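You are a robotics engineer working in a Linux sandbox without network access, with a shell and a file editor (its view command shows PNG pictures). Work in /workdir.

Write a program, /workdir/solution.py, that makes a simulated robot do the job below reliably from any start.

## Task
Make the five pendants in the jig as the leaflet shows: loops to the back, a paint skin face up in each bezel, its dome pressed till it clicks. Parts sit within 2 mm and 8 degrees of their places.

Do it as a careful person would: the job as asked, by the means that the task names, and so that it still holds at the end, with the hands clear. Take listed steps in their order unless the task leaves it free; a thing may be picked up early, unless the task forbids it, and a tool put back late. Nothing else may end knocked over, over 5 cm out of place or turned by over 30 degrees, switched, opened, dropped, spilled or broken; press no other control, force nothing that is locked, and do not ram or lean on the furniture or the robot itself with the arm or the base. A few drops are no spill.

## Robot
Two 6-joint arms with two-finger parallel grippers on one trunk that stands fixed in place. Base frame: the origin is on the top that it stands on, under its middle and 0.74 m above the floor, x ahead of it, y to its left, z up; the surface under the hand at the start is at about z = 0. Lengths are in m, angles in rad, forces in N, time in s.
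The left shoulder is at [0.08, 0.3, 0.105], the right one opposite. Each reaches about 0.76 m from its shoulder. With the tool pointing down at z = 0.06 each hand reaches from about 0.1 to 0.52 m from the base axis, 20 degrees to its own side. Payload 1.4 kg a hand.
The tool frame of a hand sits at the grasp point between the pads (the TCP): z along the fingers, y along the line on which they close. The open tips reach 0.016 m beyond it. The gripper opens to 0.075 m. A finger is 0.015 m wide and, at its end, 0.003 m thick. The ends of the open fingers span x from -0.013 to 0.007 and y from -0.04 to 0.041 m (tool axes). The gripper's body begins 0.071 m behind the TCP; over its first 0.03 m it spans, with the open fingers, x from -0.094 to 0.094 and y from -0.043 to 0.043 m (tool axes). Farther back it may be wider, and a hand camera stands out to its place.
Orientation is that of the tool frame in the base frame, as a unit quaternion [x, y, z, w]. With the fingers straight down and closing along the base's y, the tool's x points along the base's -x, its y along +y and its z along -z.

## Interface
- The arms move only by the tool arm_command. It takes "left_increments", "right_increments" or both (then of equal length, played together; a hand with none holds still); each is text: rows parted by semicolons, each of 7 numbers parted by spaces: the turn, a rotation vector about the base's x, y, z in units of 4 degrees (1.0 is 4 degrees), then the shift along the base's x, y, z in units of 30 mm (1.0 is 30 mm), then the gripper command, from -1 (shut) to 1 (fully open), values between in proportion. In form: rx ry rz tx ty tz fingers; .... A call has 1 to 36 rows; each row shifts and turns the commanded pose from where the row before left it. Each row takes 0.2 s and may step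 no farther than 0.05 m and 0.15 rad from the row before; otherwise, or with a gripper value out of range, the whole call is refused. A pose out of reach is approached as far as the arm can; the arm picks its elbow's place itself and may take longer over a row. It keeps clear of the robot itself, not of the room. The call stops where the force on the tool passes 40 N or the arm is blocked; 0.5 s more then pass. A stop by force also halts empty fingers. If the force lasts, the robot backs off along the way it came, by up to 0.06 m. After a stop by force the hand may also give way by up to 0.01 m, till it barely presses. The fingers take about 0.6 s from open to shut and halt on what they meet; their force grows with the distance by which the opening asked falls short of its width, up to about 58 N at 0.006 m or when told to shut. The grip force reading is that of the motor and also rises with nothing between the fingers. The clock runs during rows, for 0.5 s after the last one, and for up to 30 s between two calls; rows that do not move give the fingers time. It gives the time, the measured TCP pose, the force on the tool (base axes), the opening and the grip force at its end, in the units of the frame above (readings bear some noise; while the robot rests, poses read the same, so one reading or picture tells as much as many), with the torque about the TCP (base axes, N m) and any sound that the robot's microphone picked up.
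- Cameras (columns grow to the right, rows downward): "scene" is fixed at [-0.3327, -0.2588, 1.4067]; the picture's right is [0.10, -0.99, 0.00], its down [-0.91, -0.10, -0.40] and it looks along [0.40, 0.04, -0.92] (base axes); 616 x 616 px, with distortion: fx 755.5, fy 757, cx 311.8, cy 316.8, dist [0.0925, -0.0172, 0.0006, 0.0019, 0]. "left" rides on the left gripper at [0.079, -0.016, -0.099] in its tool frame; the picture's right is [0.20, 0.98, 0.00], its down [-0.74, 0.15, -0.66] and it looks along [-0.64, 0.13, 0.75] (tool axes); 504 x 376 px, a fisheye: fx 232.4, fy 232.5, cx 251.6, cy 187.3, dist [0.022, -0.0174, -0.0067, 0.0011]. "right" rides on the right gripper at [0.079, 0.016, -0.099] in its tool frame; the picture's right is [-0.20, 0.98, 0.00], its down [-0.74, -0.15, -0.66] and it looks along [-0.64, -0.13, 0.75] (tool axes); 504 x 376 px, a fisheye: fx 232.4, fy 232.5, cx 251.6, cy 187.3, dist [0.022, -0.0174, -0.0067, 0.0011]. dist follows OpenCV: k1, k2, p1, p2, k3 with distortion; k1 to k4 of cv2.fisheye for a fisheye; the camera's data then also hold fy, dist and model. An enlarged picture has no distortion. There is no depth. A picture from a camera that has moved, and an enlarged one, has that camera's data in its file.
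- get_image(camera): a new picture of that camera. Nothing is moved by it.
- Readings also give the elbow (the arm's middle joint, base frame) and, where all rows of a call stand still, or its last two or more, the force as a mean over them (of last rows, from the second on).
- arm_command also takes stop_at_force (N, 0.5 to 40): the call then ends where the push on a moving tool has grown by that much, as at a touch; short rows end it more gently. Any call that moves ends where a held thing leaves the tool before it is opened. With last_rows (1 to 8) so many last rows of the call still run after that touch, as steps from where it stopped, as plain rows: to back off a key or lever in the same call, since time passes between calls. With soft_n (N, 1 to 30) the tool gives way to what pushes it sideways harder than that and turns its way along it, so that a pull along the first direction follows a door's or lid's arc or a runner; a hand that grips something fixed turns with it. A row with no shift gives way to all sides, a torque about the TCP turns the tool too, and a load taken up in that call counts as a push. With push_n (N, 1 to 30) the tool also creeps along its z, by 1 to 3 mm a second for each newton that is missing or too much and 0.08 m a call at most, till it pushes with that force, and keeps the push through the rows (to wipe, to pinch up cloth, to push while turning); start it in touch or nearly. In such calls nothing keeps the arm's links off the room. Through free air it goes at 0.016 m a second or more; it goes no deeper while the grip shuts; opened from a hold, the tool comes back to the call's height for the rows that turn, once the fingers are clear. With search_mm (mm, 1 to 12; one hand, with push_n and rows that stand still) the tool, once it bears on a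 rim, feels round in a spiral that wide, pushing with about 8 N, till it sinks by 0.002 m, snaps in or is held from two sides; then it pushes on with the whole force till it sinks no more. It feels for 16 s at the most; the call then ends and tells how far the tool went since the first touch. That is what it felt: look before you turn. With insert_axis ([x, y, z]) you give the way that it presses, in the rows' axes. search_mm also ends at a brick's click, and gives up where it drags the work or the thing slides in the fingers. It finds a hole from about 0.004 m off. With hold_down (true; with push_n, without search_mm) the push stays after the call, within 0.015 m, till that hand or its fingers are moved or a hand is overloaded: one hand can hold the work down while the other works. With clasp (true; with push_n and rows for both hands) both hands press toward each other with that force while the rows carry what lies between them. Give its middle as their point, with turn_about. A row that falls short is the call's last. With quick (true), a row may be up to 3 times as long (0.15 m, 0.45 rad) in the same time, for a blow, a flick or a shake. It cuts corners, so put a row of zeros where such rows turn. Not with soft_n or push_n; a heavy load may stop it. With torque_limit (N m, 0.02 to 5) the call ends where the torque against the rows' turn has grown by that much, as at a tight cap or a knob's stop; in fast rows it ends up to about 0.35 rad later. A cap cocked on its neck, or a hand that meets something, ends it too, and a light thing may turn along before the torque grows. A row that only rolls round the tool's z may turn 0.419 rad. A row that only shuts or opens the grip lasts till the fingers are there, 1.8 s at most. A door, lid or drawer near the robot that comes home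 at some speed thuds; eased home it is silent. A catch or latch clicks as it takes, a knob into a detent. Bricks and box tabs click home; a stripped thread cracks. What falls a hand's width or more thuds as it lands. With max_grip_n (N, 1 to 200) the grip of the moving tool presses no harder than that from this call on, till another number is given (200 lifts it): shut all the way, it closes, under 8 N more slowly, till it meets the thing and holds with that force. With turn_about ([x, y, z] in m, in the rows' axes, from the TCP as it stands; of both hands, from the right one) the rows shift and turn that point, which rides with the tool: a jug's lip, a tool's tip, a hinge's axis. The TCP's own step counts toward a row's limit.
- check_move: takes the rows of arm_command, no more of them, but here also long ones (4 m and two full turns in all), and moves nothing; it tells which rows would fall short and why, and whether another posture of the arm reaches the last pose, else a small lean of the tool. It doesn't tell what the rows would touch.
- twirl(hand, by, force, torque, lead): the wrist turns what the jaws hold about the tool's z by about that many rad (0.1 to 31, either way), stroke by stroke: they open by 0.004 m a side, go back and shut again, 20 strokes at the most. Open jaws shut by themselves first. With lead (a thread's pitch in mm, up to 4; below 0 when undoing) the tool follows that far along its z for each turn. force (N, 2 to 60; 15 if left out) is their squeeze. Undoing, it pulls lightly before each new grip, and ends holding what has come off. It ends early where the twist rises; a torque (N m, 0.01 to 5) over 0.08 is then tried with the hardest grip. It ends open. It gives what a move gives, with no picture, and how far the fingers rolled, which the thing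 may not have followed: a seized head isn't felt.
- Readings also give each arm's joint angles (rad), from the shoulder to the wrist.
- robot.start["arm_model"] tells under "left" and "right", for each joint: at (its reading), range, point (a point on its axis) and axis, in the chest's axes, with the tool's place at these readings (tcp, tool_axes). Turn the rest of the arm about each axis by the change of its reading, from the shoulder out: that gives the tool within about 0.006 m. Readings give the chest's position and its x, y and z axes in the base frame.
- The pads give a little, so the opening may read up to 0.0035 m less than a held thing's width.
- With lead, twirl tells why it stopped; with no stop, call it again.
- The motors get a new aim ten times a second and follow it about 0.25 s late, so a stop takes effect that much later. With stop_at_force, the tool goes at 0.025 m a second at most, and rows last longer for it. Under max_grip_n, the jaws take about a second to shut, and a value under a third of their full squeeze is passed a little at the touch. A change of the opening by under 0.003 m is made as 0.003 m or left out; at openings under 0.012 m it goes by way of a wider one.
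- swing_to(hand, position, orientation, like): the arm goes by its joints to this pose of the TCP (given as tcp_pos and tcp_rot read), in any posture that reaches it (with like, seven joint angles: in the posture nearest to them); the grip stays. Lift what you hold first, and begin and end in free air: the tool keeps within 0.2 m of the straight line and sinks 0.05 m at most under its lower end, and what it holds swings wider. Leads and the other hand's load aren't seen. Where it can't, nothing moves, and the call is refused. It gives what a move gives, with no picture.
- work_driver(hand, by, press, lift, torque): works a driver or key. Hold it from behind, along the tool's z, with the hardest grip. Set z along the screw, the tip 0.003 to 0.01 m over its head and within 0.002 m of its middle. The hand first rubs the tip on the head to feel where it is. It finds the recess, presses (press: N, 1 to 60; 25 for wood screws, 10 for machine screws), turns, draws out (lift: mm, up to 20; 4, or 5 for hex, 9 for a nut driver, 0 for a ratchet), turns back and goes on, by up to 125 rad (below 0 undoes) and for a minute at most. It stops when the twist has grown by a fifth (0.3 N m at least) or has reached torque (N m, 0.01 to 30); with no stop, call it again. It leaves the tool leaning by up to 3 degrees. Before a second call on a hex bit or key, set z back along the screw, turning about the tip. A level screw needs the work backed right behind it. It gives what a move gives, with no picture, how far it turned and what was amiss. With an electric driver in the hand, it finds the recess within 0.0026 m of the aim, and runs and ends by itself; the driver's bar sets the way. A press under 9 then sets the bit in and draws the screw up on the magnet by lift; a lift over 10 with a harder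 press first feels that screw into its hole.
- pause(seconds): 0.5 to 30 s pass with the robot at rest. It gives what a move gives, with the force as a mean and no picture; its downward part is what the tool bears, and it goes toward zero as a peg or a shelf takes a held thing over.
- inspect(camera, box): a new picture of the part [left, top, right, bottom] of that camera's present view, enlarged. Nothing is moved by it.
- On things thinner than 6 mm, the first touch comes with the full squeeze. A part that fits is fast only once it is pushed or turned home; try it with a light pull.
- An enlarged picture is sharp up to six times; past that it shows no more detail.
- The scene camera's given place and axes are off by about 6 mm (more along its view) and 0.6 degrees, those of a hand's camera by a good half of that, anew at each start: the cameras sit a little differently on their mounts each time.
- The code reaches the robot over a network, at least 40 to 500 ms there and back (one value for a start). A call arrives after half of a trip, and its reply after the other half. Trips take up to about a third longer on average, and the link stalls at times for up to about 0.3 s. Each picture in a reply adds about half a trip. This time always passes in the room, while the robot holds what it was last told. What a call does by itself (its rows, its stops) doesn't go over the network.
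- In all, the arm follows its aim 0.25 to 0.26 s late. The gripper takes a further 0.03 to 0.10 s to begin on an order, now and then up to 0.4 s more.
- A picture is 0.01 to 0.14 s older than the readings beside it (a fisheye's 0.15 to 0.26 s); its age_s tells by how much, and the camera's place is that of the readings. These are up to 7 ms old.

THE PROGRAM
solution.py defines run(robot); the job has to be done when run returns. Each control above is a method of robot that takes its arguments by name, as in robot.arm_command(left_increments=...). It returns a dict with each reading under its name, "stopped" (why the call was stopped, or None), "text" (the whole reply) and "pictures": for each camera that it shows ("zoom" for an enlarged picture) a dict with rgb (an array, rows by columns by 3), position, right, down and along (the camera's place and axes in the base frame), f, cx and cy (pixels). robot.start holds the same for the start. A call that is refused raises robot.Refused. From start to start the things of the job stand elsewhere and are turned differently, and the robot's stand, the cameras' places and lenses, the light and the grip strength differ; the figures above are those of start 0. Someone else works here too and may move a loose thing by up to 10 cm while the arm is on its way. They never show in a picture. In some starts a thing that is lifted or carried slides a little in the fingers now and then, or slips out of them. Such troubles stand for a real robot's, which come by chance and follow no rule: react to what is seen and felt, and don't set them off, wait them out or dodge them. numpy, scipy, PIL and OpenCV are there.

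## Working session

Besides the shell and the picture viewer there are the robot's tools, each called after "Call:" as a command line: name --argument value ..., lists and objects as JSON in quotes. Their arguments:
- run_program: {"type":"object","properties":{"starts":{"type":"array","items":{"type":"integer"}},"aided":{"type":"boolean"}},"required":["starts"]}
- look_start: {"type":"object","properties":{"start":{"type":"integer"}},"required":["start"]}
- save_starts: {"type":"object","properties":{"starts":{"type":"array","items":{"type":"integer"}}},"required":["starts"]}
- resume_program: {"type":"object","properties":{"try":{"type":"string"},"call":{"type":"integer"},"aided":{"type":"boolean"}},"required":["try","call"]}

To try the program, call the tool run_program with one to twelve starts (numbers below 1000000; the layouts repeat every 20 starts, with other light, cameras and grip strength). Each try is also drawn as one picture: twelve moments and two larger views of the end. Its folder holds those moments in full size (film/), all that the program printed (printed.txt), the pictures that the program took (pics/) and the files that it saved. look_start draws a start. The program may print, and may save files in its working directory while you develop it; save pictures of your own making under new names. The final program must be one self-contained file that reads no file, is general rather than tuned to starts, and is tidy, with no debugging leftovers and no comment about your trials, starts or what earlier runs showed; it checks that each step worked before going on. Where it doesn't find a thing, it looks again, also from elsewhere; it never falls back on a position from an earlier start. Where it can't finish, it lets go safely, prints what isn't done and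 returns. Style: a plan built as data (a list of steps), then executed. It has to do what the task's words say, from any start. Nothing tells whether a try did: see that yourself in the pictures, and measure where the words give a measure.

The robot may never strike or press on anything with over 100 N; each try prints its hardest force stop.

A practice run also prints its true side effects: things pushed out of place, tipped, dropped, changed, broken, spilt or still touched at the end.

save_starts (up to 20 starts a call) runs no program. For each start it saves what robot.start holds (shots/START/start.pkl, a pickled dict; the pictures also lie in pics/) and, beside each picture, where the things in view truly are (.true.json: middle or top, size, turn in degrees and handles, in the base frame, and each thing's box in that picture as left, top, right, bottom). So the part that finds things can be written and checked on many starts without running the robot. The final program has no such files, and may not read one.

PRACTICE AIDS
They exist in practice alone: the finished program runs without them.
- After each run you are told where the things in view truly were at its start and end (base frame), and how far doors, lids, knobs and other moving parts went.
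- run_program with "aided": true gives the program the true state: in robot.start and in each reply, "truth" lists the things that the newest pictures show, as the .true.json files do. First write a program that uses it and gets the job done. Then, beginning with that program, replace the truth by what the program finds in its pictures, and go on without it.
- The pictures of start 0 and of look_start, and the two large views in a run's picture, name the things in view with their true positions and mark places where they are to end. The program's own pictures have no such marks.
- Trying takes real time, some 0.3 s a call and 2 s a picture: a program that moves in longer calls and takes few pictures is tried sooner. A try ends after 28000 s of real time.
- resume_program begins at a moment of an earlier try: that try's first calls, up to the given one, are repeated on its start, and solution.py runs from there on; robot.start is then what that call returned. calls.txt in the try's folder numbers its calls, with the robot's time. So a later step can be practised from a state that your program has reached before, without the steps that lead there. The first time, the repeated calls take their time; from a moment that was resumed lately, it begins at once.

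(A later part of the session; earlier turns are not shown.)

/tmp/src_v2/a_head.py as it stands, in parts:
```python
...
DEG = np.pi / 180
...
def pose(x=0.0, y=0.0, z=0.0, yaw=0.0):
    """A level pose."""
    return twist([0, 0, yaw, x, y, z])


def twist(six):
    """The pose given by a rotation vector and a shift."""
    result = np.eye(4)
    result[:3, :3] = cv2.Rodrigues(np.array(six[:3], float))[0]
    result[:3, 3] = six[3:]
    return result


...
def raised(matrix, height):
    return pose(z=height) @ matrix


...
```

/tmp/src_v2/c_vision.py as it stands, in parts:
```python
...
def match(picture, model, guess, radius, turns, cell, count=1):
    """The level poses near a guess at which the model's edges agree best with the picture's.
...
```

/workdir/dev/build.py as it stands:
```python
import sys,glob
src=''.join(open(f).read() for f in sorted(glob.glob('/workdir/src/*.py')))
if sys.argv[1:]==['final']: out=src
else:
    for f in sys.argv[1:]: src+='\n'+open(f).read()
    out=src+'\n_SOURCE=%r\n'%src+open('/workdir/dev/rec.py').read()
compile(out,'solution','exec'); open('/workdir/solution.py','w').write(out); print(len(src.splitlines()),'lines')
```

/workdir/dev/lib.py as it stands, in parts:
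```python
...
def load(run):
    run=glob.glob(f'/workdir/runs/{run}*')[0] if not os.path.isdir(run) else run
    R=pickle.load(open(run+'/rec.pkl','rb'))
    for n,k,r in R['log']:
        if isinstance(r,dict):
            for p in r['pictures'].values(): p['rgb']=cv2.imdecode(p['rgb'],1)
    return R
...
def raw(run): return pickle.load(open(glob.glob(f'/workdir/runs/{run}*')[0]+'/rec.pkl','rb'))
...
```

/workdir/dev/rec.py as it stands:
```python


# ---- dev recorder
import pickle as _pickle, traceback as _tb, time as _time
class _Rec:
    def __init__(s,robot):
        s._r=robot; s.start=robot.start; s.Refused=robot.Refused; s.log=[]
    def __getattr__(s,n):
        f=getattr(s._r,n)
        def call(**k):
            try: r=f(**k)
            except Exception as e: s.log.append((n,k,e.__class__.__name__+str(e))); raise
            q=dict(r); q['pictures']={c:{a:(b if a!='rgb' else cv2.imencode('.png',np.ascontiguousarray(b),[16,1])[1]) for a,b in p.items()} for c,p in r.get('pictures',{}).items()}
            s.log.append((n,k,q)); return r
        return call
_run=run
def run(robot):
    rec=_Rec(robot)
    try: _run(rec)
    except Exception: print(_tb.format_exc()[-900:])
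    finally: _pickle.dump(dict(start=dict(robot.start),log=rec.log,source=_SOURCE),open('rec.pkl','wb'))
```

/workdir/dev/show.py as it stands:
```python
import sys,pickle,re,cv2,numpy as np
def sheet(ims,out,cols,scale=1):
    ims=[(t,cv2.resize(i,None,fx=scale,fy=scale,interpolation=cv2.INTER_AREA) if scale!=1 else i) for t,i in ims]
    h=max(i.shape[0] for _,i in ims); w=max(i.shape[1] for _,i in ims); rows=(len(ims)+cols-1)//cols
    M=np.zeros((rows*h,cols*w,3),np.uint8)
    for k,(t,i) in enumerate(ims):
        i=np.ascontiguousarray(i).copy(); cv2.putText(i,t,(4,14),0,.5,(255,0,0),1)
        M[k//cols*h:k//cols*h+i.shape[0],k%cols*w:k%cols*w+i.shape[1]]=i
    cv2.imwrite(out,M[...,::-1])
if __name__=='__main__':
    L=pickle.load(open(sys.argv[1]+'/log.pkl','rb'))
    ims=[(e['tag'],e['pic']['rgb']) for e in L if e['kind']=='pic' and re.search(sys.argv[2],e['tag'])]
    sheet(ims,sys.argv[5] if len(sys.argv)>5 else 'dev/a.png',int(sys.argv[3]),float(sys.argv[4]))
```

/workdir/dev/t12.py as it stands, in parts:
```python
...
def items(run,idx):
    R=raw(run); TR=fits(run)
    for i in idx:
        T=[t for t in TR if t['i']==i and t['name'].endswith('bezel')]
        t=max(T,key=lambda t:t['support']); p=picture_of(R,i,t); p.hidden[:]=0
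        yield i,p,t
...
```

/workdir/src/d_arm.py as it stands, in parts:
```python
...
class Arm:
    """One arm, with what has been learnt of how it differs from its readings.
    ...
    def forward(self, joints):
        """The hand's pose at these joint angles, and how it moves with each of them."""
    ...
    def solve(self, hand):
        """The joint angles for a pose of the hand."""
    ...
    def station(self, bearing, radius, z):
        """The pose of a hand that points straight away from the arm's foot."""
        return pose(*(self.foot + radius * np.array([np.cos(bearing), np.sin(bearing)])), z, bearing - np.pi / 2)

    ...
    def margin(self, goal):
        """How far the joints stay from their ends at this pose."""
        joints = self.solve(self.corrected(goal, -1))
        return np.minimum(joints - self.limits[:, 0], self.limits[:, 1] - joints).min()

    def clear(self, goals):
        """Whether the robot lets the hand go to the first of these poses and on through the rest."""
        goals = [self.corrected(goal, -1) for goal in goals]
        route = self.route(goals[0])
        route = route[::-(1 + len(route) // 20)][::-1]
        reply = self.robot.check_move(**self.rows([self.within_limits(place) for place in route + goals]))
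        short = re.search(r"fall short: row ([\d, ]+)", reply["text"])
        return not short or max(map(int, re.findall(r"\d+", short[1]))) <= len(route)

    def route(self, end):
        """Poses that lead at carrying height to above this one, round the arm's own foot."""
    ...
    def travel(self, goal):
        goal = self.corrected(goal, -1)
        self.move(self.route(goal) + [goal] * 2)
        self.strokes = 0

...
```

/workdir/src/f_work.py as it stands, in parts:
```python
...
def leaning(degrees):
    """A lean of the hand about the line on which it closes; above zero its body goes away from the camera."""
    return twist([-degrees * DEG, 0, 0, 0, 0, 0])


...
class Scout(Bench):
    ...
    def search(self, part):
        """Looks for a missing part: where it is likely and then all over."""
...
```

```bash
cd /workdir && time python3 dev/digest.py 020_start5 020_start10 020_start15 020_start17 2>&1 | cut -c1-150 | head -170
```

```text
##### 020_start5 lowers 107
   59 locate ro-bezel True 0.77/209 x3 [ -0.2 -0.4 0.1 | 0.11 0.27 -0.39] pick
   121 PRINT To seat the copper oval bezel: the right arm was halted: out of reach.
   123 PRINT To seat the copper oval bezel: the right arm was halted: out of reach.
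   125 PRINT To seat the copper oval bezel: the right arm was halted: out of reach.
   127 PRINT To seat the copper oval bezel: the right arm was halted: out of reach.
   129 PRINT To seat the copper oval bezel: the right arm was halted: out of reach.
   131 PRINT To seat the copper oval bezel: the right arm was halted: out of reach.
   133 PRINT To seat the copper oval bezel: the right arm was halted: out of reach.
   219 PRINT To seat the blue round skin: the left arm was halted: out of reach.
   221 PRINT To seat the blue round skin: the left arm was halted: out of reach.
   222 == set_aside blue round skin
   240 PRINT To seat the blue round skin: the left arm was halted: out of reach.
   241 == set_aside blue round skin
   264 PRINT To seat the blue round skin: the left arm was halted: out of reach.
   266 PRINT To seat the blue round skin: the left arm was halted: out of reach.
   267 == set_aside blue round skin
   268 PRINT To seat the blue round skin: the left arm was halted: out of reach.
   269 == set_aside blue round skin
   270 PRINT To seat the blue round skin: the left arm was halted: out of reach.
   271 == set_aside blue round skin
   272 PRINT To seat the clear square dome: the left arm was halted: out of reach.
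   273 == set_aside blue round skin
   274 PRINT To seat the clear round dome: the left arm was halted: out of reach.
   275 == set_aside blue round skin
   332 locate sq-dome True 0.88/64 x1 [ -5.7 -1.8 -1.5 | 0.21 1.05 -1.35] pick
   343 -> False [ -2.8 -0.8 -0.8 | 0.26 -8.78 2.77]
   343 PRINT To seat the clear square dome: the clear square dome did not come to rest in its seat.
   383 -> False [ -2.6 -2.4 0.7 | 0.17 -7.10 -2.08]
   383 == tuck clear square dome 
   393 -> False [ -3.3 -1.0 -0.9 | 0.41 -6.81 -2.32]
   393 == tuck clear square dome 
   425 PRINT Not done: seat the copper oval bezel.
   425 PRINT Not done: seat the green oval skin.
   425 PRINT Not done: seat the blue round skin.
   425 PRINT Not done: seat the clear oval dome.
   425 PRINT Not done: press the clear oval dome.
   425 PRINT Not done: seat the clear round dome.
   425 PRINT Not done: press the clear round dome.
   425 PRINT Not done: check the silver round bezel.
   425 PRINT Not done: check the copper oval bezel.
##### 020_start10 lowers 148
   23 locate ro-bezel True 0.78/208 x3 [ 0.3 -0.1 0.2 | -0.01 -0.06 -0.49] pick
   26 locate ro-bezel True 0.79/212 x3 [ -3.1 0.7 -5.4 | -0.14 -0.75 -1.83] follow
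   53 locate ro-bezel True 0.87/204 x1 [ -2.4 1.0 -3.7 | 0.00 -0.61 -0.40] follow
   76 PRINT To seat the silver square bezel: the right arm was halted: stopped in row 5 (right hand): the held thing left the tool; the co
   152 locate ov-bezel True 0.83/203 x1 [ -1.8 -0.3 -0.3 | -0.10 -0.47 -1.70] follow
   160 == search silver square bezel
   163 noticed silver square bezel [154. 59. 15.] -93
   186 locate sq-bezel True 0.70/201 x3 [ -0.6 -0.1 -0.1 | 0.18 0.47 -1.33] follow
   232 locate sq-skin True 0.99/78 x1 [ 1.7 -0.4 0.1 | 0.02 0.04 -1.31] follow
   302 PRINT To seat the blue round skin: the left arm was halted: out of reach.
   304 PRINT To seat the blue round skin: the left arm was halted: out of reach.
   305 == set_aside blue round skin
   327 PRINT To seat the blue round skin: the left arm was halted: out of reach.
   328 == set_aside blue round skin
   403 PRINT To seat the clear square dome: no arm can bring the clear square dome to its place.
   450 locate ov-dome True 0.95/66 x1 [ 1.1 -0.5 0.3 | 0.19 0.57 -1.24] pick
   499 == search clear square dome
   502 noticed clear square dome [ 239. -528. 15.] -70
##### 020_start15 lowers 160
   15 locate ro-bezel True 0.77/222 x54 [ 2.6 0.2 1.7 | -3.49 -13.37 15.21] sight
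   25 locate ro-bezel True 0.71/213 x3 [ -0.0 -0.2 0.0 | 0.08 0.56 -0.24] pick
   92 locate sq-bezel True 0.81/200 x3 [ -3.0 0.5 0.5 | 0.08 -0.54 0.17] follow
   102 locate sq-bezel True 0.79/200 x3 [ -1.1 -0.3 -0.2 | 0.09 -0.37 0.47] follow
   160 locate sq-bezel True 0.89/185 x1 [ 1.1 -1.7 -0.7 | 0.42 -0.77 1.80] pick
   190 locate sq-bezel True 0.88/208 x1 [ 0.8 -0.3 0.0 | 0.07 1.33 -1.29] pick
   431 locate sq-dome False 0.39/100 x54 [-27.3 26.9 10.8 | -17.08 -30.20 5.92] sight
   431 PRINT To seat the clear square dome: the clear square dome is not where it was.
   470 PRINT To seat the clear round dome: no grip suits the clear round dome.
   521 PRINT To seat the clear square dome: no grip suits the clear square dome.
   557 == search clear square dome
   560 noticed clear square dome [ 286. -253. 6.] -99
   564 locate sq-dome False 0.56/100 x54 [ 25.2 -14.3 -4.5 | -0.79 -3.27 0.76] sight
   564 PRINT To seat the clear square dome: the clear square dome is not where it was.
   600 PRINT To seat the clear round dome: no grip suits the clear round dome.
   618 PRINT To seat the clear square dome: no grip suits the clear square dome.
   619 == search clear square dome
   622 noticed clear square dome [ 192. -244. 15.] -95
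   680 locate ro-dome True 0.86/72 x1 [ 2.7 0.9 0.0 | 0.27 0.71 -1.29] pick
   688 locate ro-bezel True 0.67/203 x2 [ -0.2 -0.0 -0.0 | 0.07 -0.03 -0.07] look_at_nest
##### 020_start17 lowers 155
   89 locate sq-bezel True 0.89/200 x1 [ -1.9 -0.4 -0.6 | -0.04 -1.24 1.13] pick
   273 locate sq-skin True 0.96/78 x1 [ -0.1 -3.1 0.7 | 0.01 0.35 0.44] pick
   354 PRINT To seat the clear square dome: no arm can bring the clear square dome to its place.
   362 locate ro-dome True 0.67/92 x2 [ -0.6 1.0 0.0 | -6.05 -14.87 -0.75] sight
   382 locate ro-dome True 0.80/71 x3 [ 4.7 -0.4 -0.0 | 2.85 -5.10 5.57] pick
   412 locate ov-dome True 0.66/96 x2 [ -2.5 -0.7 0.4 | -4.56 -18.36 0.60] sight
   440 play {'stop_at_force': 28} w 0.0 F [0.9, 0.8, 0.3] z 36.4 stopped in row 13 (right hand): the force on the tool changed by as mu 
   441 PRINT To press the clear oval dome: the clear oval dome did not click.
   892 PRINT To seat the clear square dome: no arm can bring the clear square dome to its place.
   926 == search clear square dome
   929 noticed clear square dome [ 244. -267. 6.] -95
   999 PRINT To seat the clear square dome: no arm can bring the clear square dome to its place.
   1008 play {'stop_at_force': 36} w 0.0 F [1.0, -0.9, 0.2] z 36.2 stopped in row 16 (right hand): the force on the tool changed by as mu 
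   1009 PRINT To press the clear oval dome: the clear oval dome did not click.
   1010 == search clear square dome
   1012 noticed clear square dome [ 141. -474. 15.] -90
   1023 noticed clear square dome [ 251. -466. 0.] -91
   1027 locate sq-dome False 0.29/77 x54 [ 0.6 -4.6 -6.1 | 25.63 10.11 7.09] sight
   1027 PRINT To seat the clear square dome: the clear square dome is not where it was.
   1033 locate sq-dome False 0.53/100 x54 [-35.4 -7.5 -10.5 | 19.08 -28.06 -11.98] sight
   1033 PRINT To seat the clear square dome: the clear square dome is not where it was.
   1034 == tuck clear oval dome 
   1055 == search clear square dome
   1058 noticed clear square dome [ 241. -479. 6.] -96
   1061 noticed clear square dome [ 245. -423. 6.] -92
   1065 locate sq-dome False 0.43/100 x54 [ 9.2 -28.0 -3.4 | 9.17 0.86 8.80] sight
   1065 PRINT To seat the clear square dome: the clear square dome is not where it was.
   1137 locate sq-dome False 0.55/83 x54 [ -2.5 -0.9 0.4 | 0.86 -3.02 14.70] sight
   1137 PRINT To seat the clear square dome: the clear square dome is not where it was.
   1138 == search clear square dome
   1141 noticed clear square dome [ 157. -397. 15.] -87
   1144 noticed clear square dome [ 358. -309. 0.] -86
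   1147 locate sq-dome False 0.41/100 x54 [-13.2 -0.4 -14.3 | 13.55 28.03 0.01] sight
   1147 PRINT To seat the clear square dome: the clear square dome is not where it was.
   1181 == search clear square dome
   1183 noticed clear square dome [ 454. -252. 0.] -79
   1186 locate sq-dome False 0.53/100 x54 [-35.8 1.5 -7.4 | 12.14 21.39 17.35] sight
   1186 PRINT To seat the clear square dome: the clear square dome is not where it was.
   1187 == search clear square dome
   1189 noticed clear square dome [ 502. -246. 0.] -83
   1192 locate sq-dome False 0.52/82 x54 [ 9.3 20.8 -38.2 | 29.48 26.34 3.10] sight
   1192 PRINT To seat the clear square dome: the clear square dome is not where it was.
   1193 == search clear square dome
   1195 noticed clear square dome [ 580. -185. 0.] -87
   1268 PRINT To seat the clear square dome: no arm can bring the clear square dome to its place.
   1286 PRINT Not done: seat the clear square dome.
   1286 PRINT Not done: press the clear square dome.
   1286 PRINT Not done: check the gold square bezel.
real	4m19.025s
user	6m11.095s
sys	0m4.002s
```

```bash
cd /workdir && grep -n "" /tmp/T_020_start5.txt | awk -F'[: ]' '$2>=112 && $2<=125' | cut -c1-330 | cut -d: -f2-; echo; awk '$1>=205 && $1<=226' /tmp/T_020_start5.txt | cut -c1-330; echo;  awk '$1>=262 && $1<=278' /tmp/T_020_start5.txt | cut -c1-330
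```

```text
112    fit sq-bezel 0.89/206 [ -0.1   0.0   0.0 |  -0.00  -0.01  -0.03] follow
113    fit JIG_AND_PLATE 0.86/669 [ -0.4  -0.6   0.1 |  -0.68  -0.51  -3.98] register
114 lower r [ 292.  -217.5   31.4] [  0.2  -0.2  -0.1 |   0.16   0.46   0.33] lag [-5  8  6 -5  6 -7]
115    fit JIG 0.96/165 [  0.1  -0.2  -0.1 |  -0.23   0.46   0.01] view_nest
115    fit sq-bezel 0.87/203 [ -0.1   0.0   0.0 |   0.04  -0.06  -0.03] follow
115 within [  0.2   0.0   0.1 |   0.39   0.09   0.16] True
116 lower r [ 292.4 -217.2   22.3] [  0.0   0.0   0.1 |  -0.21   0.06  -0.25] lag [-6  8  5 -4  6 -6]
117    fit JIG 0.97/160 [ -0.0  -0.0   0.1 |  -0.04  -0.50   0.13] view_nest
117    fit sq-bezel 0.84/203 [ -0.0   0.0   0.0 |   0.01  -0.04  -0.02] follow
117 within [  0.0   0.1  -0.1 |  -0.11   0.49  -0.39] True
118 play {'max_grip_n': 15} w 49.8 F [-0.7, 0.2, 0.3] z 21.2  
119 == is_seated right gold square bezel 
120    fit JIG 0.96/191 [ -0.2   0.0  -0.1 |   0.56  -0.20   0.45] view_nest
120    locate sq-bezel True 0.92/247 x1 [ -0.2   0.0  -0.2 |  -0.15  -0.14  -0.35] is_seated
120    -> True [  0.0   0.0  -0.2 |  -0.15  -0.14   0.00]
120 == approach right copper oval bezel [ 12.0   0.0   0.0 |   0.00   0.00   4.50]
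121 play {} w 49.8 F [-0.5, -0.6, 0.0] z 71.1  right hand out of reach, approached as far as the arm can: row 17 (row 17: the arm would meet the other arm; short by 0.004 m and 0.0 rad)
121 PRINT To seat the copper oval bezel: the right arm was halted: out of reach.
122 == approach right copper oval bezel [ 12.0   0.0   0.0 |   0.00   0.00   4.50]
123 play {} w 49.8 F [-0.3, -2.6, -0.5] z 70.9  right hand out of reach, approached as far as the arm can: row 3 (row 3: the arm would meet the other arm; short by 0.016 m and 0.017 rad)
123 PRINT To seat the copper oval bezel: the right arm was halted: out of reach.
124 == approach right copper oval bezel [ 12.0   0.0   0.0 |   0.00   0.00   4.50]
125 play {} w 49.8 F [-0.9, -2.2, 0.3] z 70.9  right hand out of reach, approached as far as the arm can: row 3 (row 3: the arm would meet the other arm; short by 0.017 m and 0.017 rad)
125 PRINT To seat the copper oval bezel: the right arm was halted: out of reach.

208 lower l [218.4 204.1  46. ] [  0.3  -0.6   0.1 |   2.11   0.44   3.19] lag [-2  8  7 -6  6 -4]
209    fit BOARD 1.00/160 [  1.6   1.2  -0.5 |  -7.86  -1.38  -1.38] register
210    locate ro-skin True 0.97/106 x1 [ -0.1   0.0  -0.0 |   1.42  -1.74  -0.74] sight
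211 == pick left blue round skin [  0.0   0.0   0.0 |   0.00   0.00   0.60]
212 lower l [212.2 207.8  21.3] [ -0.4   0.1  -0.2 |  -0.25   0.05  -0.56] lag [-1  4  9 -7  7 -2]
213    locate ro-skin True 1.00/107 x1 [  0.1   0.0  -0.0 |   0.60   0.08  -0.22] sight
213 within [ -0.5   0.1  -0.2 |  -0.85  -0.03  -0.35] True
214 lower l [212.3 207.2  14.6] [ -0.2   0.2   0.3 |  -0.37  -0.74  -0.23] lag [-1  4  8 -8  6 -4]
215    locate ro-skin True 1.00/107 x1 [  0.1   0.0  -0.0 |  -0.23   0.04  -0.04] sight
215 within [ -0.3   0.2   0.3 |  -0.14  -0.78  -0.18] True
216 play {'max_grip_n': 15} w 35.0 F [0.3, 0.0, 1.5] z 13.1  
218    locate ro-skin True 1.00/85 x1 [  0.0   0.2   0.0 |  -0.07   0.04  -0.20] pick
218 == put blue round skin
219 play {} w 35.0 F [-2.0, 2.1, -0.8] z 67.7  left hand out of reach, approached as far as the arm can: row 16 (row 16: joint 4 at its end (1 is at the shoulder); short by 0.015 m and 0.017 rad)
219 PRINT To seat the blue round skin: the left arm was halted: out of reach.
220 == put blue round skin
221 play {} w 35.0 F [0.5, 0.4, -0.2] z 63.4  left hand out of reach, approached as far as the arm can: row 3 (row 3: joint 4 at its end (1 is at the shoulder); short by 0.011 m and 0.035 rad)
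221 PRINT To seat the blue round skin: the left arm was halted: out of reach.
222 == set_aside blue round skin
224 lower l [337.  139.9  10. ] [  0.4   0.5   0.1 |   2.13   0.16  -2.37] lag [-11   6  -4   8  -2 -16]
225 lower l [337.  139.9   1. ] [  0.0   0.0   0.2 |  -0.26  -0.00  -0.17] lag [-11   7  -5   9  -3 -18]
226 play {'max_grip_n': 15} w 46.7 F [-0.2, -0.8, 0.7] z 0.7  

263    locate ro-skin True 1.00/87 x1 [  0.0   0.1   0.0 |  -0.10  -0.05   0.15] pick
263 == put blue round skin
264 play {} w 35.0 F [2.9, -3.5, 1.9] z 38.5  left hand out of reach, approached as far as the arm can: row 15 (row 15: the arm would meet the other arm; short by 0.005 m and 0.0 rad)
264 PRINT To seat the blue round skin: the left arm was halted: out of reach.
265 play {} w 35.0 F [0.3, -1.6, 0.5] z 37.9  left hand out of reach, approached as far as the arm can: row 1 (row 1: the arm would meet the other arm; short by 0.027 m and 0.0 rad)
265 == put blue round skin
266 play {} w 35.0 F [0.9, 0.4, -0.8] z 51.9  left hand out of reach, approached as far as the arm can: row 3 (row 3: the arm would meet the other arm; short by 0.017 m and 0.017 rad)
266 PRINT To seat the blue round skin: the left arm was halted: out of reach.
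267 == set_aside blue round skin
268 play {} w 35.0 F [0.4, -0.9, 1.1] z 62.6  left hand out of reach, approached as far as the arm can: row 3 (row 3: joint 3, 4 at its end (1 is at the shoulder); short by 0.025 m and 0.07 rad)
268 PRINT To seat the blue round skin: the left arm was halted: out of reach.
269 == set_aside blue round skin
270 play {} w 35.0 F [0.8, -1.2, -1.4] z 64.1  left hand out of reach, approached as far as the arm can: row 3 (row 3: joint 3, 4 at its end (1 is at the shoulder); short by 0.029 m and 0.087 rad)
270 PRINT To seat the blue round skin: the left arm was halted: out of reach.
271 == set_aside blue round skin
272 play {} w 35.0 F [0.3, -0.7, -0.5] z 61.3  left hand out of reach, approached as far as the arm can: row 3 (row 3: joint 3, 4 at its end (1 is at the shoulder); short by 0.027 m and 0.087 rad)
272 PRINT To seat the clear square dome: the left arm was halted: out of reach.
273 == set_aside blue round skin
274 play {} w 35.0 F [0.5, -1.2, 0.9] z 57.0  left hand out of reach, approached as far as the arm can: row 3 (row 3: joint 4 at its end (1 is at the shoulder); short by 0.028 m and 0.087 rad)
274 PRINT To seat the clear round dome: the left arm was halted: out of reach.
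275 == set_aside blue round skin
277 lower l [337.  139.9  10.9] [ -0.1   0.1  -0.7 |  -4.27  -4.17  10.79] lag [ -1  27   0 -15   2   6]
278 lower l [337.  139.9   1.9] [ -0.0  -0.1   0.0 |  -0.21  -0.24   0.19] lag [  0  28   0 -15   3   7]
```

```bash
cd /workdir/dev && cat lib.py | head -60; python3 - <<'E'
from lib import *
R=raw('020_start5')
for i in (119,120,121,217,218,219,263,264):
    n,k,r=R['log'][i]
    print(i,n,{a:(b if not isinstance(b,str) else b.count(';')+1) for a,b in k.items()})
    print('   ',' | '.join(l for l in r['text'].split('\n') if not re.match(r'(time_s|chest|(left|right)_(con|tor|wid|gra|elb))',l))[:900])
E
```

```text
import sys,glob,pickle,json,time,os; sys.path.insert(0,'/workdir/dev')
for _f in sorted(glob.glob('/workdir/src/*.py')): exec(compile(open(_f).read(),_f,'exec'))
from show import sheet
def draw(p,items,k=1,mask=True):
    im=p.rgb.copy()
    if mask: im[p.hidden>0]=im[p.hidden>0]*[.8,.8,1]+[0,0,30]
    im=cv2.resize(np.clip(im,0,255).astype(np.uint8),None,fx=k,fy=k,interpolation=cv2.INTER_CUBIC)
    for n,(m,T) in enumerate(items):
        for u in seen_edges(p,m,T)[1]: cv2.circle(im,tuple(((u+.5)*k).astype(int).tolist()),0 if k<2 else 1,[(0,255,255),(255,0,0),(0,255,0),(255,0,255)][n%4],-1)
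    return im
def six(T): d=untwist(T); return '[%5.1f %5.1f %5.1f | %6.2f %6.2f %6.2f]'%(*(d[:3]/DEG),*(d[3:]/MM))
def load(run):
    run=glob.glob(f'/workdir/runs/{run}*')[0] if not os.path.isdir(run) else run
    R=pickle.load(open(run+'/rec.pkl','rb'))
    for n,k,r in R['log']:
        if isinstance(r,dict):
            for p in r['pictures'].values(): p['rgb']=cv2.imdecode(p['rgb'],1)
    return R
def pics(R): return [(i,k['camera'],list(r['pictures'].values())[0]) for i,(n,k,r) in enumerate(R['log']) if isinstance(r,dict) and r['pictures']]
import zlib
def raw(run): return pickle.load(open(glob.glob(f'/workdir/runs/{run}*')[0]+'/rec.pkl','rb'))
def picture_of(R,i,t=None):
    d=dict(list(R['log'][i][2]['pictures'].values())[0]); d['rgb']=cv2.imdecode(d['rgb'],1); p=Picture(d)
    if t: p.camera=t['camera']; p.hidden=np.frombuffer(zlib.decompress(t['hidden']),np.uint8).reshape(p.hidden.shape).copy()
    return p
def fits(run): return pickle.load(open(f'/tmp/tr_{run}.pkl','rb'))
SH={'ro':ROUND,'ov':OVAL,'sq':SQUARE}
119 arm_command {'right_increments': 4}
    left_tcp_pos: [0.2817, 0.2993, 0.1353] | left_tcp_rot: [0.001, 1.0, -0.001, 0.0] | left_mean force: [0.24, 0.12, -0.01] | left_joint angles: [0.002, -0.024, 0.0, 1.808, 1.358, 1.569, 0.0] | right_tcp_pos: [0.2921, -0.2181, 0.0545] | right_tcp_rot: [0.006, 0.999, -0.019, -0.029] | right_mean force: [-0.26, 0.34, -1.28] | right_joint angles: [0.298, 0.161, 0.0, 1.948, 1.1, 1.59, 0.311] | right joints allow a turn about the tool's z of: [1.745, -2.443]
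120 inspect {'camera': 1, 'box': [184, 66, 330, 212]}
    3.03 times; it has an f, cx and cy of its own
121 arm_command {'right_increments': 19}
    left_tcp_pos: [0.2817, 0.2995, 0.1353] | left_tcp_rot: [0.0, 1.0, -0.001, 0.0] | left_joint angles: [0.002, -0.024, 0.0, 1.808, 1.358, 1.569, 0.0] | right_tcp_pos: [0.1706, 0.186, 0.087] | right_tcp_rot: [-0.162, 0.975, 0.081, 0.127] | right_joint angles: [1.332, 0.819, 0.0, 0.817, 1.255, 1.74, 0.981] | right hand out of reach, approached as far as the arm can: row 17 (row 17: the arm would meet the other arm; short by 0.004 m and 0.0 rad) | right joints allow a turn about the tool's z of: [1.047, 0.0]
217 arm_command {'left_increments': 4}
    left_tcp_pos: [0.2111, 0.2093, 0.0548] | left_tcp_rot: [0.003, 1.0, 0.022, 0.003] | left_mean force: [0.74, -0.42, -0.65] | left_joint angles: [0.468, -0.166, 0.0, 2.258, 1.063, 1.611, 0.461] | right_tcp_pos: [0.2824, -0.3016, 0.129] | right_tcp_rot: [0.002, 1.0, -0.014, -0.025] | right_mean force: [0.33, 0.14, -0.29] | right_joint angles: [0.01, 0.024, 0.0, 1.796, 1.374, 1.599, 0.016] | left joints allow a turn about the tool's z of: [2.793, -1.571]
218 inspect {'camera': 1, 'box': [207, 116, 295, 204]}
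    5.49 times; it has an f, cx and cy of its own
219 arm_command {'left_increments': 17}
    left_tcp_pos: [0.2105, -0.173, 0.0846] | left_tcp_rot: [-0.109, 0.993, -0.038, 0.03] | left_joint angles: [1.187, 0.979, 0.0, 0.534, 1.538, 1.607, 1.407] | left hand out of reach, approached as far as the arm can: row 16 (row 16: joint 4 at its end (1 is at the shoulder); short by 0.015 m and 0.017 rad) | right_tcp_pos: [0.2825, -0.3016, 0.1292] | right_tcp_rot: [0.002, 1.0, -0.014, -0.024] | right_joint angles: [0.01, 0.024, 0.0, 1.794, 1.374, 1.599, 0.016] | left joints allow a turn about the tool's z of: [0.0, -0.524]
263 inspect {'camera': 1, 'box': [208, 113, 295, 200]}
    5.54 times; it has an f, cx and cy of its own
264 arm_command {'left_increments': 17}
    left_tcp_pos: [0.2323, -0.2008, 0.0552] | left_tcp_rot: [-0.112, 0.99, -0.081, 0.042] | left_joint angles: [1.169, 1.03, 0.0, 0.569, 1.363, 1.606, 1.391] | left hand out of reach, approached as far as the arm can: row 15 (row 15: the arm would meet the other arm; short by 0.005 m and 0.0 rad) | right_tcp_pos: [0.2837, -0.3, 0.1314] | right_tcp_rot: [0.002, 1.0, -0.009, -0.018] | right_joint angles: [0.009, 0.016, 0.0, 1.791, 1.372, 1.587, 0.012] | left joints allow a turn about the tool's z of: [0.0, -0.524]
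```

```bash
cd /workdir/dev && python3 - <<'E'
from lib import *
R=raw('020_start5')
class Rb: start=R['start']
a=Arm(Rb,'left'); print(a.limits.round(2).tolist(), a.foot, a.pivots.round(3).tolist())
for r in (.44,.46,.48,.5,.52,.54,.56,.57,.58,.6):
    for lean in (0,-6,-12):
        h=a.station(-1.2,r,.02)@leaning(lean); j=a.solve(h); 
        print(r,lean,'%.2f %.2f %.2f'%(a.margin(h),a.margin(raised(h,.025)),a.margin(raised(h,.06))),'err %.1f'%(np.linalg.norm((a.forward(j)[0]-h)[:3,3])*1000),end=' | ')
    print()
R=raw('020_start17')
from collections import Counter
c=Counter()
for i,(n,k,r) in enumerate(R['log']):
    if n=='check_move' and 440<i<892: c[re.sub(r'[\d.]+','#',r['text'])[:230]]+=1
for t,n in c.most_common(8): print(n,repr(t))
print(R['log'][460][2]['text'])
E
awk '$1>=398 && $1<=404 || $1>=498 && $1<=508' /tmp/T_020_start10.txt | cut -c1-200; echo; awk '$1>=426 && $1<=521' /tmp/T_020_start15.txt | cut -c1-200
```

```text
[[-2.58, 3.02], [-1.54, 2.06], [0.03, 3.05], [-1.54, 1.54], [0.03, 3.11], [-2.06, 2.06]] [0.0599 0.2999] [[0.06, 0.3, 0.064], [0.08, 0.3, 0.105], [0.192, 0.299, 0.344], [0.444, 0.297, 0.353], [0.483, 0.296, 0.279], [0.443, 0.296, 0.244]]
0.44 0 0.14 0.02 -0.34 err 0.0 | 0.44 -6 0.36 0.26 0.10 err 0.0 | 0.44 -12 0.55 0.46 0.32 err 0.0 | 
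0.46 0 -0.05 -0.11 -0.38 err 0.0 | 0.46 -6 0.27 0.16 -0.08 err 0.0 | 0.46 -12 0.49 0.39 0.24 err 0.0 | 
0.48 0 -0.19 -0.27 -0.37 err 18.6 | 0.48 -6 0.13 -0.07 -0.23 err 0.0 | 0.48 -12 0.41 0.30 0.11 err 0.0 | 
0.5 0 -0.19 -0.26 -0.36 err 38.0 | 0.5 -6 -0.05 -0.12 -0.22 err 11.8 | 0.5 -12 0.30 0.15 -0.08 err 0.0 | 
0.52 0 -0.19 -0.26 -0.36 err 57.5 | 0.52 -6 -0.05 -0.12 -0.22 err 30.9 | 0.52 -12 0.17 0.03 -0.07 err 7.3 | 
0.54 0 -0.19 -0.26 -0.36 err 77.1 | 0.54 -6 -0.04 -0.11 -0.21 err 50.1 | 0.54 -12 0.11 0.03 -0.07 err 24.1 | 
0.56 0 -0.19 -0.26 -0.35 err 96.8 | 0.56 -6 -0.04 -0.11 -0.21 err 69.4 | 0.56 -12 0.11 0.04 -0.06 err 43.0 | 
0.57 0 -0.19 -0.26 -0.35 err 106.7 | 0.57 -6 -0.04 -0.11 -0.21 err 79.1 | 0.57 -12 0.11 0.04 -0.06 err 52.5 | 
0.58 0 -0.19 -0.26 -0.35 err 116.6 | 0.58 -6 -0.04 -0.11 -0.20 err 88.8 | 0.58 -12 0.11 0.04 -0.06 err 62.0 | 
0.6 0 -0.20 -0.26 -0.35 err 136.4 | 0.6 -6 -0.04 -0.11 -0.20 err 108.3 | 0.6 -12 0.11 0.04 -0.05 err 81.2 | 
321 'every row is in reach'
33 "right hand would fall short: row #, #, #, # (row #: the arm would meet the robot's body; short by # m and # rad; no clear posture reaches the last pose from here)"
20 "right hand would fall short: row #, # (row #: the arm would meet the robot's body; short by # m and # rad; no clear posture reaches the last pose from here; it does with the tool turned by [-#, #, #] rad about the base axes)"
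13 "right hand would fall short: row #, # (row #: the arm would meet the robot's body; short by # m and # rad; no clear posture reaches the last pose from here; it does with the tool turned by [#, #, #] rad about the base axes)"
11 "right hand would fall short: row #, # (row #: the arm would meet the robot's body; short by # m and # rad; no clear posture reaches the last pose from here; it does with the tool turned by [-#, #, -#] rad about the base axes)"
10 "right hand would fall short: row #, #, #, # (row #: the arm would meet the robot's body; short by # m and # rad; no clear posture reaches the last pose from here; it does with the tool turned by [-#, #, -#] rad about the base axes"
8 "right hand would fall short: row #, # (row #: the arm would meet the robot's body; short by # m and # rad; no clear posture reaches the last pose from here; it does with the tool turned by [#, #, -#] rad about the base axes)"
8 "right hand would fall short: row #, #, #, # (row #: the arm would meet the robot's body; short by # m and # rad; no clear posture reaches the last pose from here; it does with the tool turned by [#, #, #] rad about the base axes)"
every row is in reach
403 PRINT To seat the clear square dome: no arm can bring the clear square dome to its place.
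498 play {'stop_at_force': 28} w 0.0 F [0.1, 0.1, 1.3] z 34.1 stopped in row 12 (right hand): the force on the tool changed by as mu heard: snap
499 == search clear square dome
501    fit BOARD 1.00/176 [ -1.5  -1.2  -0.5 |   2.51   1.62   0.87] register
502    noticed clear square dome [ 239. -528.   15.] -70
502 == approach right clear square dome [  0.0   0.0   0.0 |   0.00   0.00   4.00]
504 lower r [ 239.1 -527.8   46. ] [  1.0   0.4   0.0 |  -1.84   0.44   1.54] lag [-1 13 -6 10 19 -1]
505    fit BOARD 1.00/167 [  0.2  -1.1   0.2 |   1.38  -5.12   1.92] register
506    locate sq-dome True 0.95/100 x1 [  1.3   0.8   0.1 |   0.88   1.19  -1.94] sight
506 == pick right clear square dome [  0.0   0.0   0.0 |   0.00   0.00   4.00]
507 lower r [ 235.5 -529.9   29.6] [ -0.5   0.0  -0.2 |  -0.32  -0.47  -0.30] lag [-2 11 -5  9 16 -4]
508    locate sq-dome True 0.95/100 x1 [ -0.1  -0.1   0.1 |  -0.77  -0.47   0.98] sight
508 within [ -0.4   0.2  -0.3 |   0.45   0.00  -1.29] True

426    fit JIG 0.99/104 [ -0.1  -0.1   0.0 |  -0.27  -0.09  -0.23] view_nest
426    locate ro-bezel True 0.79/190 x2 [ -0.0  -0.2   0.5 |   0.04   0.03  -0.10] look_at_nest
426    -> True [  0.0  -0.0  -0.0 |  -0.00   0.00   0.00]
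426 == approach right clear square dome [  0.0   0.0   0.0 |   0.00   0.00   4.00]
429 lower r [ 309.1 -301.3   46. ] [ -0.0   0.1  -0.1 |   0.25  -0.54   0.89] lag [ -3  11  13 -13   9  -7]
430    fit BOARD 1.00/103 [ -1.4   0.0   0.2 |  -0.89  -1.69  -3.15] register
431    locate sq-dome False 0.39/100 x54 [-27.3  26.9  10.8 | -17.08 -30.20   5.92] sight
431 PRINT To seat the clear square dome: the clear square dome is not where it was.
438 == approach right clear round dome [  0.0   0.0  45.0 |   0.00   0.00   4.00]
440 lower r [ 182.  -318.1   46. ] [ -0.4  -0.0  -0.2 |  -0.27   0.13  -1.10] lag [-10   4  12  -9   4 -18]
441    fit BOARD 1.00/141 [ -0.0   0.5  -0.3 |  -2.29  -2.23   0.31] register
442    locate ro-dome True 0.92/92 x1 [  1.5   0.5  -0.0 |  -0.63   2.45  -4.63] sight
449 == approach right clear round dome [  0.0   0.0 -45.0 |   0.00   0.00   4.00]
451 lower r [ 182.7 -315.2   46. ] [  0.1   0.1   0.1 |   0.78   0.52   0.73] lag [ -5   6  14 -12   4 -10]
452    fit BOARD 0.99/174 [  0.4  -2.3   0.2 |   9.74   4.71   3.37] register
453    locate ro-dome True 0.92/92 x1 [ -1.0  -0.3  -0.0 |   2.11  -0.64   1.35] sight
459 == approach right clear round dome [  0.0   0.0  45.0 |   0.00   0.00   4.00]
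461 lower r [ 185.  -325.9   46. ] [  0.2   0.3   0.2 |  -0.18   0.33  -0.32] lag [  0   6  13 -11  10  -3]
462    fit BOARD 1.00/176 [ -0.3   2.6  -0.1 |  -9.54  -3.94  -2.38] register
463    locate ro-dome True 1.00/92 x1 [  1.4   0.5  -0.0 |  -2.49   0.68  -1.48] sight
470 PRINT To seat the clear round dome: no grip suits the clear round dome.
471 == approach right clear oval dome [  0.0   0.0   0.0 |   0.00   0.00   4.00]
473 lower r [ 246.3 -398.7   46. ] [  0.0  -0.1   0.0 |   0.27   0.07   1.20] lag [ -1   7  17 -15   9  -3]
474    fit BOARD 1.00/173 [ -0.2  -1.8   0.1 |  11.75   2.16  -2.10] register
475    locate ov-dome True 0.91/96 x2 [  1.5  -0.9  -0.4 |  -0.15  -1.77  -1.55] sight
475 == pick right clear oval dome [  0.0   0.0   0.0 |   0.00   0.00   4.00]
476 lower r [ 245.3 -408.4   30. ] [  0.1   0.1  -0.3 |  -0.14  -0.24  -0.59] lag [  0   8  15 -14   9  -5]
477    locate ov-dome True 0.95/96 x1 [  0.3   0.1  -0.0 |   0.63   0.21   0.39] sight
477 within [ -0.2   0.0  -0.3 |  -0.78  -0.43  -0.98] True
478 lower r [ 245.3 -409.1   17.9] [ -0.3   0.0   0.2 |  -0.46  -0.78  -0.08] lag [ -1   7  16 -16   9  -4]
479    locate ov-dome True 0.97/96 x1 [ -0.5   0.4   0.0 |   0.02  -0.55   0.77] sight
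479 within [  0.2  -0.4   0.2 |  -0.50  -0.26  -0.85] True
480 play {'max_grip_n': 15} w 29.7 F [1.0, -0.6, 2.6] z 15.8  
482    locate ov-dome True 1.00/66 x1 [  0.6   1.6  -0.0 |  -0.25   0.15  -0.49] pick
482 == put clear oval dome
484 lower r [235.1 -69.9  46.5] [  0.3  -0.0   0.0 |  -0.87  -0.13   1.01] lag [ -5   9  18 -17   6  -8]
486    fit JIG_AND_PLATE 0.87/509 [ -0.4   1.7   0.0 |  -6.36 -13.06   3.34] register
487 lower r [222.2 -64.4  32.5] [  0.0  -0.1   0.0 |   0.91  -0.15  -1.56] lag [ -4   9  15 -14   5  -8]
488    fit JIG 0.97/110 [  0.5  -0.4  -0.2 |  -0.71   0.24   0.87] view_nest
488    locate ov-bezel True 0.83/209 x1 [  0.1  -0.0   0.0 |  -0.20  -0.09   0.01] look_at_nest
488 within [ -0.6   0.4   0.3 |   2.05  -0.15  -2.17] False
489 lower r [222.2 -63.2  32.5] [ -0.4   0.1  -0.3 |   0.44  -0.29  -1.01] lag [ -2   9  13 -13   8  -8]
490    fit JIG 0.98/103 [ -0.1   0.0   0.0 |   0.19  -0.17  -0.05] view_nest
490    locate ov-bezel True 0.84/197 x1 [  0.1  -0.0   0.1 |   0.00   0.02   0.01] look_at_nest
490 within [ -0.3   0.1  -0.4 |   0.25  -0.16  -1.03] True
491 lower r [222.1 -63.4  27. ] [ -0.1   0.2  -0.0 |  -0.69  -0.20   0.21] lag [ -2   8  13 -13  10  -8]
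492    fit JIG 0.99/109 [ -0.0   0.2   0.1 |  -0.31  -0.24  -0.02] view_nest
492    locate ov-bezel True 0.77/185 x2 [  0.1   0.0  -0.0 |  -0.02   0.02  -0.01] look_at_nest
492 within [ -0.2  -0.0  -0.1 |  -0.46   0.02   0.20] True
493 play {'max_grip_n': 15} w 41.7 F [0.3, 0.3, 1.3] z 26.8  
494 == is_seated right clear oval dome 
495    fit JIG 0.97/116 [  0.1  -0.3   0.0 |   1.11   0.06   0.57] view_nest
495    locate ov-bezel True 0.81/232 x2 [ -0.0  -0.0  -0.0 |   0.61   0.59   0.02] look_at_nest
495    -> True [ -0.0  -0.0   0.0 |   0.00   0.00  -0.00]
496 play {'max_grip_n': 15} w 0.0 F [0.2, 1.8, -0.6] z 43.2  
497 lower r [223.  -64.6  51.8] [  0.1  -0.2   0.2 |   0.34  -0.04  -0.68] lag [ -3   8  13 -12   9  -7]
498    fit JIG 0.98/128 [ -0.0   0.3  -0.1 |  -0.50   0.61   0.33] view_nest
498    locate ov-bezel True 0.83/159 x1 [  0.1   0.0  -0.2 |   0.03   0.09  -0.01] look_at_nest
499 lower r [223.7 -64.2  39.8] [  0.1   0.0  -0.0 |   0.07  -0.04   0.79] lag [ -3   9  13 -13   8  -8]
500    fit JIG 0.97/120 [ -0.0  -0.1   0.0 |  -0.33   0.08   0.21] view_nest
500    locate ov-bezel True 0.85/145 x1 [  0.1  -0.0   0.0 |  -0.01   0.04  -0.02] look_at_nest
500 within [  0.1   0.1  -0.1 |   0.43  -0.16   0.60] True
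501 play {'stop_at_force': 28} w 0.0 F [0.5, -0.1, 0.6] z 34.2 stopped in row 13 (right hand): the force on the tool changed by as mu heard: snap
505 == approach right clear square dome [  0.0   0.0 -90.0 |   0.00   0.00   4.00]
507 lower r [ 173.6 -397.9   46. ] [  0.2  -0.7   0.1 |   0.41  -0.10  -6.89] lag [-13   0  -9  13  -3 -17]
508    fit BOARD 0.97/105 [ -1.6  -1.3   0.2 |  11.25  -2.03  -3.88] register
509    locate sq-dome True 0.98/100 x1 [  0.5  -0.4   1.0 |  -2.31  -1.91   0.98] sight
510 == approach right clear square dome [  0.0   0.0   0.0 |   0.00   0.00   4.00]
512 lower r [ 169.3 -405.7   46. ] [  0.5   0.4   0.1 |   0.42   0.96  -1.45] lag [ -4  -1 -12  21   8  -5]
513    fit BOARD 1.00/167 [  0.7   1.8  -0.1 |  -9.20   0.83   1.03] register
514    locate sq-dome True 0.97/95 x1 [  0.8   0.4  -0.4 |   1.04  -0.47  -1.21] sight
516 == approach right clear square dome [  0.0   0.0 -90.0 |   0.00   0.00   4.00]
518 lower r [ 170.2 -399.    46. ] [  0.4  -0.5  -0.1 |   0.17   0.16   0.42] lag [-15   1 -10  18  -5 -18]
519    fit BOARD 0.97/105 [ -0.6  -1.9   0.1 |   9.79  -1.04  -0.71] register
520    locate sq-dome True 0.98/100 x1 [  0.0  -0.7   0.7 |  -1.01   0.51   1.17] sight
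521 PRINT To seat the clear square dome: no grip suits the clear square dome.
```

```bash
cd /workdir
cat > dev/x6.py <<'E'

def run(robot):
    import pickle
    arm=Arm(robot,'right'); arm.travel(arm.station(0,0.22,0.08)); out={}
    radii=np.arange(0.17,0.069,-0.005)
    for bearing,lean,side in [(15,l,0) for l in (0,8,16,24,-8)]+[(15,0,8),(15,0,-8),(-30,0,0),(50,0,0)]:
      for yaw in range(-110,111,10):
        poses=[arm.station(bearing*DEG,r,0.017)@pose(yaw=yaw*DEG)@leaning(lean)@twist([0,side*DEG,0,0,0,0]) for r in radii]
        lead=arm.route(poses[0]); lead=lead[::-(1+len(lead)//12)][::-1]
        t=robot.check_move(**arm.rows(lead+poses))['text']
        m=re.search(r"fall short: row ([\d, ]+)",t)
        rows=[int(x)-len(lead)-1 for x in re.findall(r'\d+',m[1])] if m else []
        out[bearing,lean,side,yaw]=(rows,t,[arm.margin(p) for p in poses])
    pickle.dump(out,open('map.pkl','wb'))
E
python3 dev/build.py dev/x6.py
```

```text
1669 lines
```

Call:
run_program --starts '[17]' --aided true

```text
start 17: the program ran to its end; ended at 24 s after 208 calls; force stops 0; side effects: none; picture: runs/021_start17/film.png
truly, at the start (base frame, m): round bezel middle [0.26, 0.088, 0.02], turned -81.0 degrees; round paint skin middle [0.231, -0.274, 0.016], turned -101.0 degrees; oval bezel middle [0.259, 0.297, 0.02], turned -95.0 degrees; oval paint skin middle [0.329, 0.228, 0.016], turned -94.0 degrees; round bezel middle [0.335, 0.089, 0.02], turned -85.0 degrees; round paint skin middle [0.329, 0.298, 0.016], turned -89.0 degrees; square bezel middle [0.26, 0.158, 0.02], turned -82.0 degrees; square paint skin middle [0.229, -0.344, 0.016], turned -86.0 degrees; square bezel middle [0.259, 0.227, 0.02], turned -101.0 degrees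; square paint skin middle [0.33, 0.158, 0.016], turned -79.0 degrees; oval glass dome middle [0.228, -0.414, 0.021], turned -95.0 degrees; round glass dome middle [0.152, -0.482, 0.021], turned -91.0 degrees; square glass dome middle [0.157, -0.272, 0.021], turned -87.0 degrees; leaflet middle [0.517, -0.176, 0.133], turned -95.0 degrees; bezel board middle [0.292, 0.193, 0.008], turned -89.0 degrees; dome board middle [0.191, -0.378, 0.008], turned -91.0 degrees
truly, at the end (base frame, m): round bezel middle [0.26, 0.088, 0.02], turned -81.0 degrees; round paint skin middle [0.231, -0.274, 0.016], turned -101.0 degrees; oval bezel middle [0.259, 0.297, 0.02], turned -95.0 degrees; oval paint skin middle [0.329, 0.228, 0.016], turned -94.0 degrees; round bezel middle [0.335, 0.089, 0.02], turned -85.0 degrees; round paint skin middle [0.329, 0.298, 0.016], turned -89.0 degrees; square bezel middle [0.26, 0.158, 0.02], turned -82.0 degrees; square paint skin middle [0.229, -0.344, 0.016], turned -86.0 degrees; square bezel middle [0.259, 0.227, 0.02], turned -101.0 degrees; square paint skin middle [0.33, 0.158, 0.016], turned -79.0 degrees; round glass dome middle [0.155, -0.342, 0.021], turned -99.0 degrees; oval glass dome middle [0.228, -0.414, 0.021], turned -95.0 degrees; round glass dome middle [0.152, -0.482, 0.021], turned -91.0 degrees; square glass dome middle [0.157, -0.272, 0.021], turned -87.0 degrees; square glass dome middle [0.154, -0.412, 0.021], turned -83.0 degrees; dome board middle [0.191, -0.378, 0.008], turned -91.0 degrees
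```

```bash
cd /workdir && python3 dev/build.py && python3 - <<'E'
import pickle,numpy as np,re
from collections import Counter
o=pickle.load(open('runs/021_start17/map.pkl','rb'))
radii=np.arange(170,69,-5)
print('        ',' '.join('%4d'%y for y in range(-110,111,10)))
for key in dict.fromkeys(k[:3] for k in o):
    row=[];mg=[]
    for y in range(-110,111,10):
        rows,t,m=o[key+(y,)]; rows=[r for r in rows if r>=0]
        row.append(radii[min(rows)] if rows else 0); mg.append(m[14])
    print('%3d %3d %2d'%key,' '.join('%4d'%r for r in row),' margin@100 %.2f'%mg[11])
print(Counter(re.sub(r'[\d.-]+','#',v[1].split('(')[-1])[:60] for v in o.values()).most_common(5))
E
```

```text
1654 lines
         -110 -100  -90  -80  -70  -60  -50  -40  -30  -20  -10    0   10   20   30   40   50   60   70   80   90  100  110
 15   0  0  135  130  125  125  120  115  100   90   80  110  135  155  155  155  145  130  105  115  120  125  125  130  135  margin@100 0.48
 15   8  0  135  130  125  120  115  100   85   75   75   95  120  135  140  140  135  125  105  105  115  120  125  125  135  margin@100 0.45
 15  16  0  135  125  120  115  105   90   70    0   70   85  105  115  120  120  120  115  105   95  105  115  120  130  150  margin@100 0.41
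 15  24  0  130  125  115  105   90   70    0    0    0   75   90  100  100  105  105  105  100   95   95  105  120  135  155  margin@100 0.36
 15  -8  0  135  130  130  130  130  120  115  100   90  130  155  170  170  170  155  130  115  125  130  125  125  130  135  margin@100 0.44
 15   0  8  145  140  135  135  130  120  105   90  110  130  150  155  150  145  130  100  100  105  115  115  115  115  125  margin@100 0.48
 15   0 -8  125  115  115  115  110  105   95   85   75   70  120  145  160  160  160  150  125  120  130  130  135  140  150  margin@100 0.48
-30   0  0  135  130  125  125  120  110  100  100   95  110  135  155  155  155  145  125  105  115  120  125  125  130  135  margin@100 0.48
 50   0  0  135  130  125  125  120  115  100   90   80  110  135  155  155  155  145  125  130  135  135  140  145  150  150  margin@100 0.48
[("row #: the arm would meet the robot's body; short by # m and", 203), ('every row is in reach', 4)]
```

```bash
cd /workdir && time python3 dev/digest.py 019 2>&1 | cut -c1-125 | grep -v "== search\|noticed\|nowhere" | awk '{k=$0; sub(/^ *[0-9]+ /,"",k); if(k!=p) print; p=k}' | head -150; ls runs/019_start11 runs/019_start11/film
```

```text
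Still running in the background as job /tmp/bash_jobs.1000/25a2b60a7f89 (pid 5065).
```

```bash
cd /workdir && ps aux | grep replay | head; free -m; wc -l /tmp/T_019*; cat /tmp/bash_jobs.1000/25a2b60a7f89/stdout | head -5; ls -la runs/019*/rec.pkl
```

```text
agent     5074  0.0  0.0   3660  2408 ?        S    05:47   0:00 xargs -P2 -I{} sh -c python3 /workdir/dev/replay.py {} > /tmp/T_{}.tmp 2>&1; mv /tmp/T_{}.tmp /tmp/T_{}.txt
agent     5076  0.0  0.1   5260  4208 ?        S    05:47   0:00 sh -c python3 /workdir/dev/replay.py 019_start12 > /tmp/T_019_start12.tmp 2>&1; mv /tmp/T_019_start12.tmp /tmp/T_019_start12.txt
agent     5097  0.0  0.1   5260  4164 ?        S    05:57   0:00 sh -c python3 /workdir/dev/replay.py 019_start13 > /tmp/T_019_start13.tmp 2>&1; mv /tmp/T_019_start13.tmp /tmp/T_019_start13.txt
agent     5301  0.0  0.0   4320  2648 ?        S    06:07   0:00 grep replay
               total        used        free      shared  buff/cache   available
Mem:            3984        1154        2619          13         449        2830
Swap:              0           0           0
  1111 /tmp/T_019_start11.txt
   626 /tmp/T_019_start12.tmp
   427 /tmp/T_019_start13.tmp
  2164 total
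-rw-r--r-- 1 agent agent 155446542 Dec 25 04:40 runs/019_start11/rec.pkl
-rw-r--r-- 1 agent agent 325318405 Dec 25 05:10 runs/019_start12/rec.pkl
-rw-r--r-- 1 agent agent 325583860 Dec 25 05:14 runs/019_start13/rec.pkl
```

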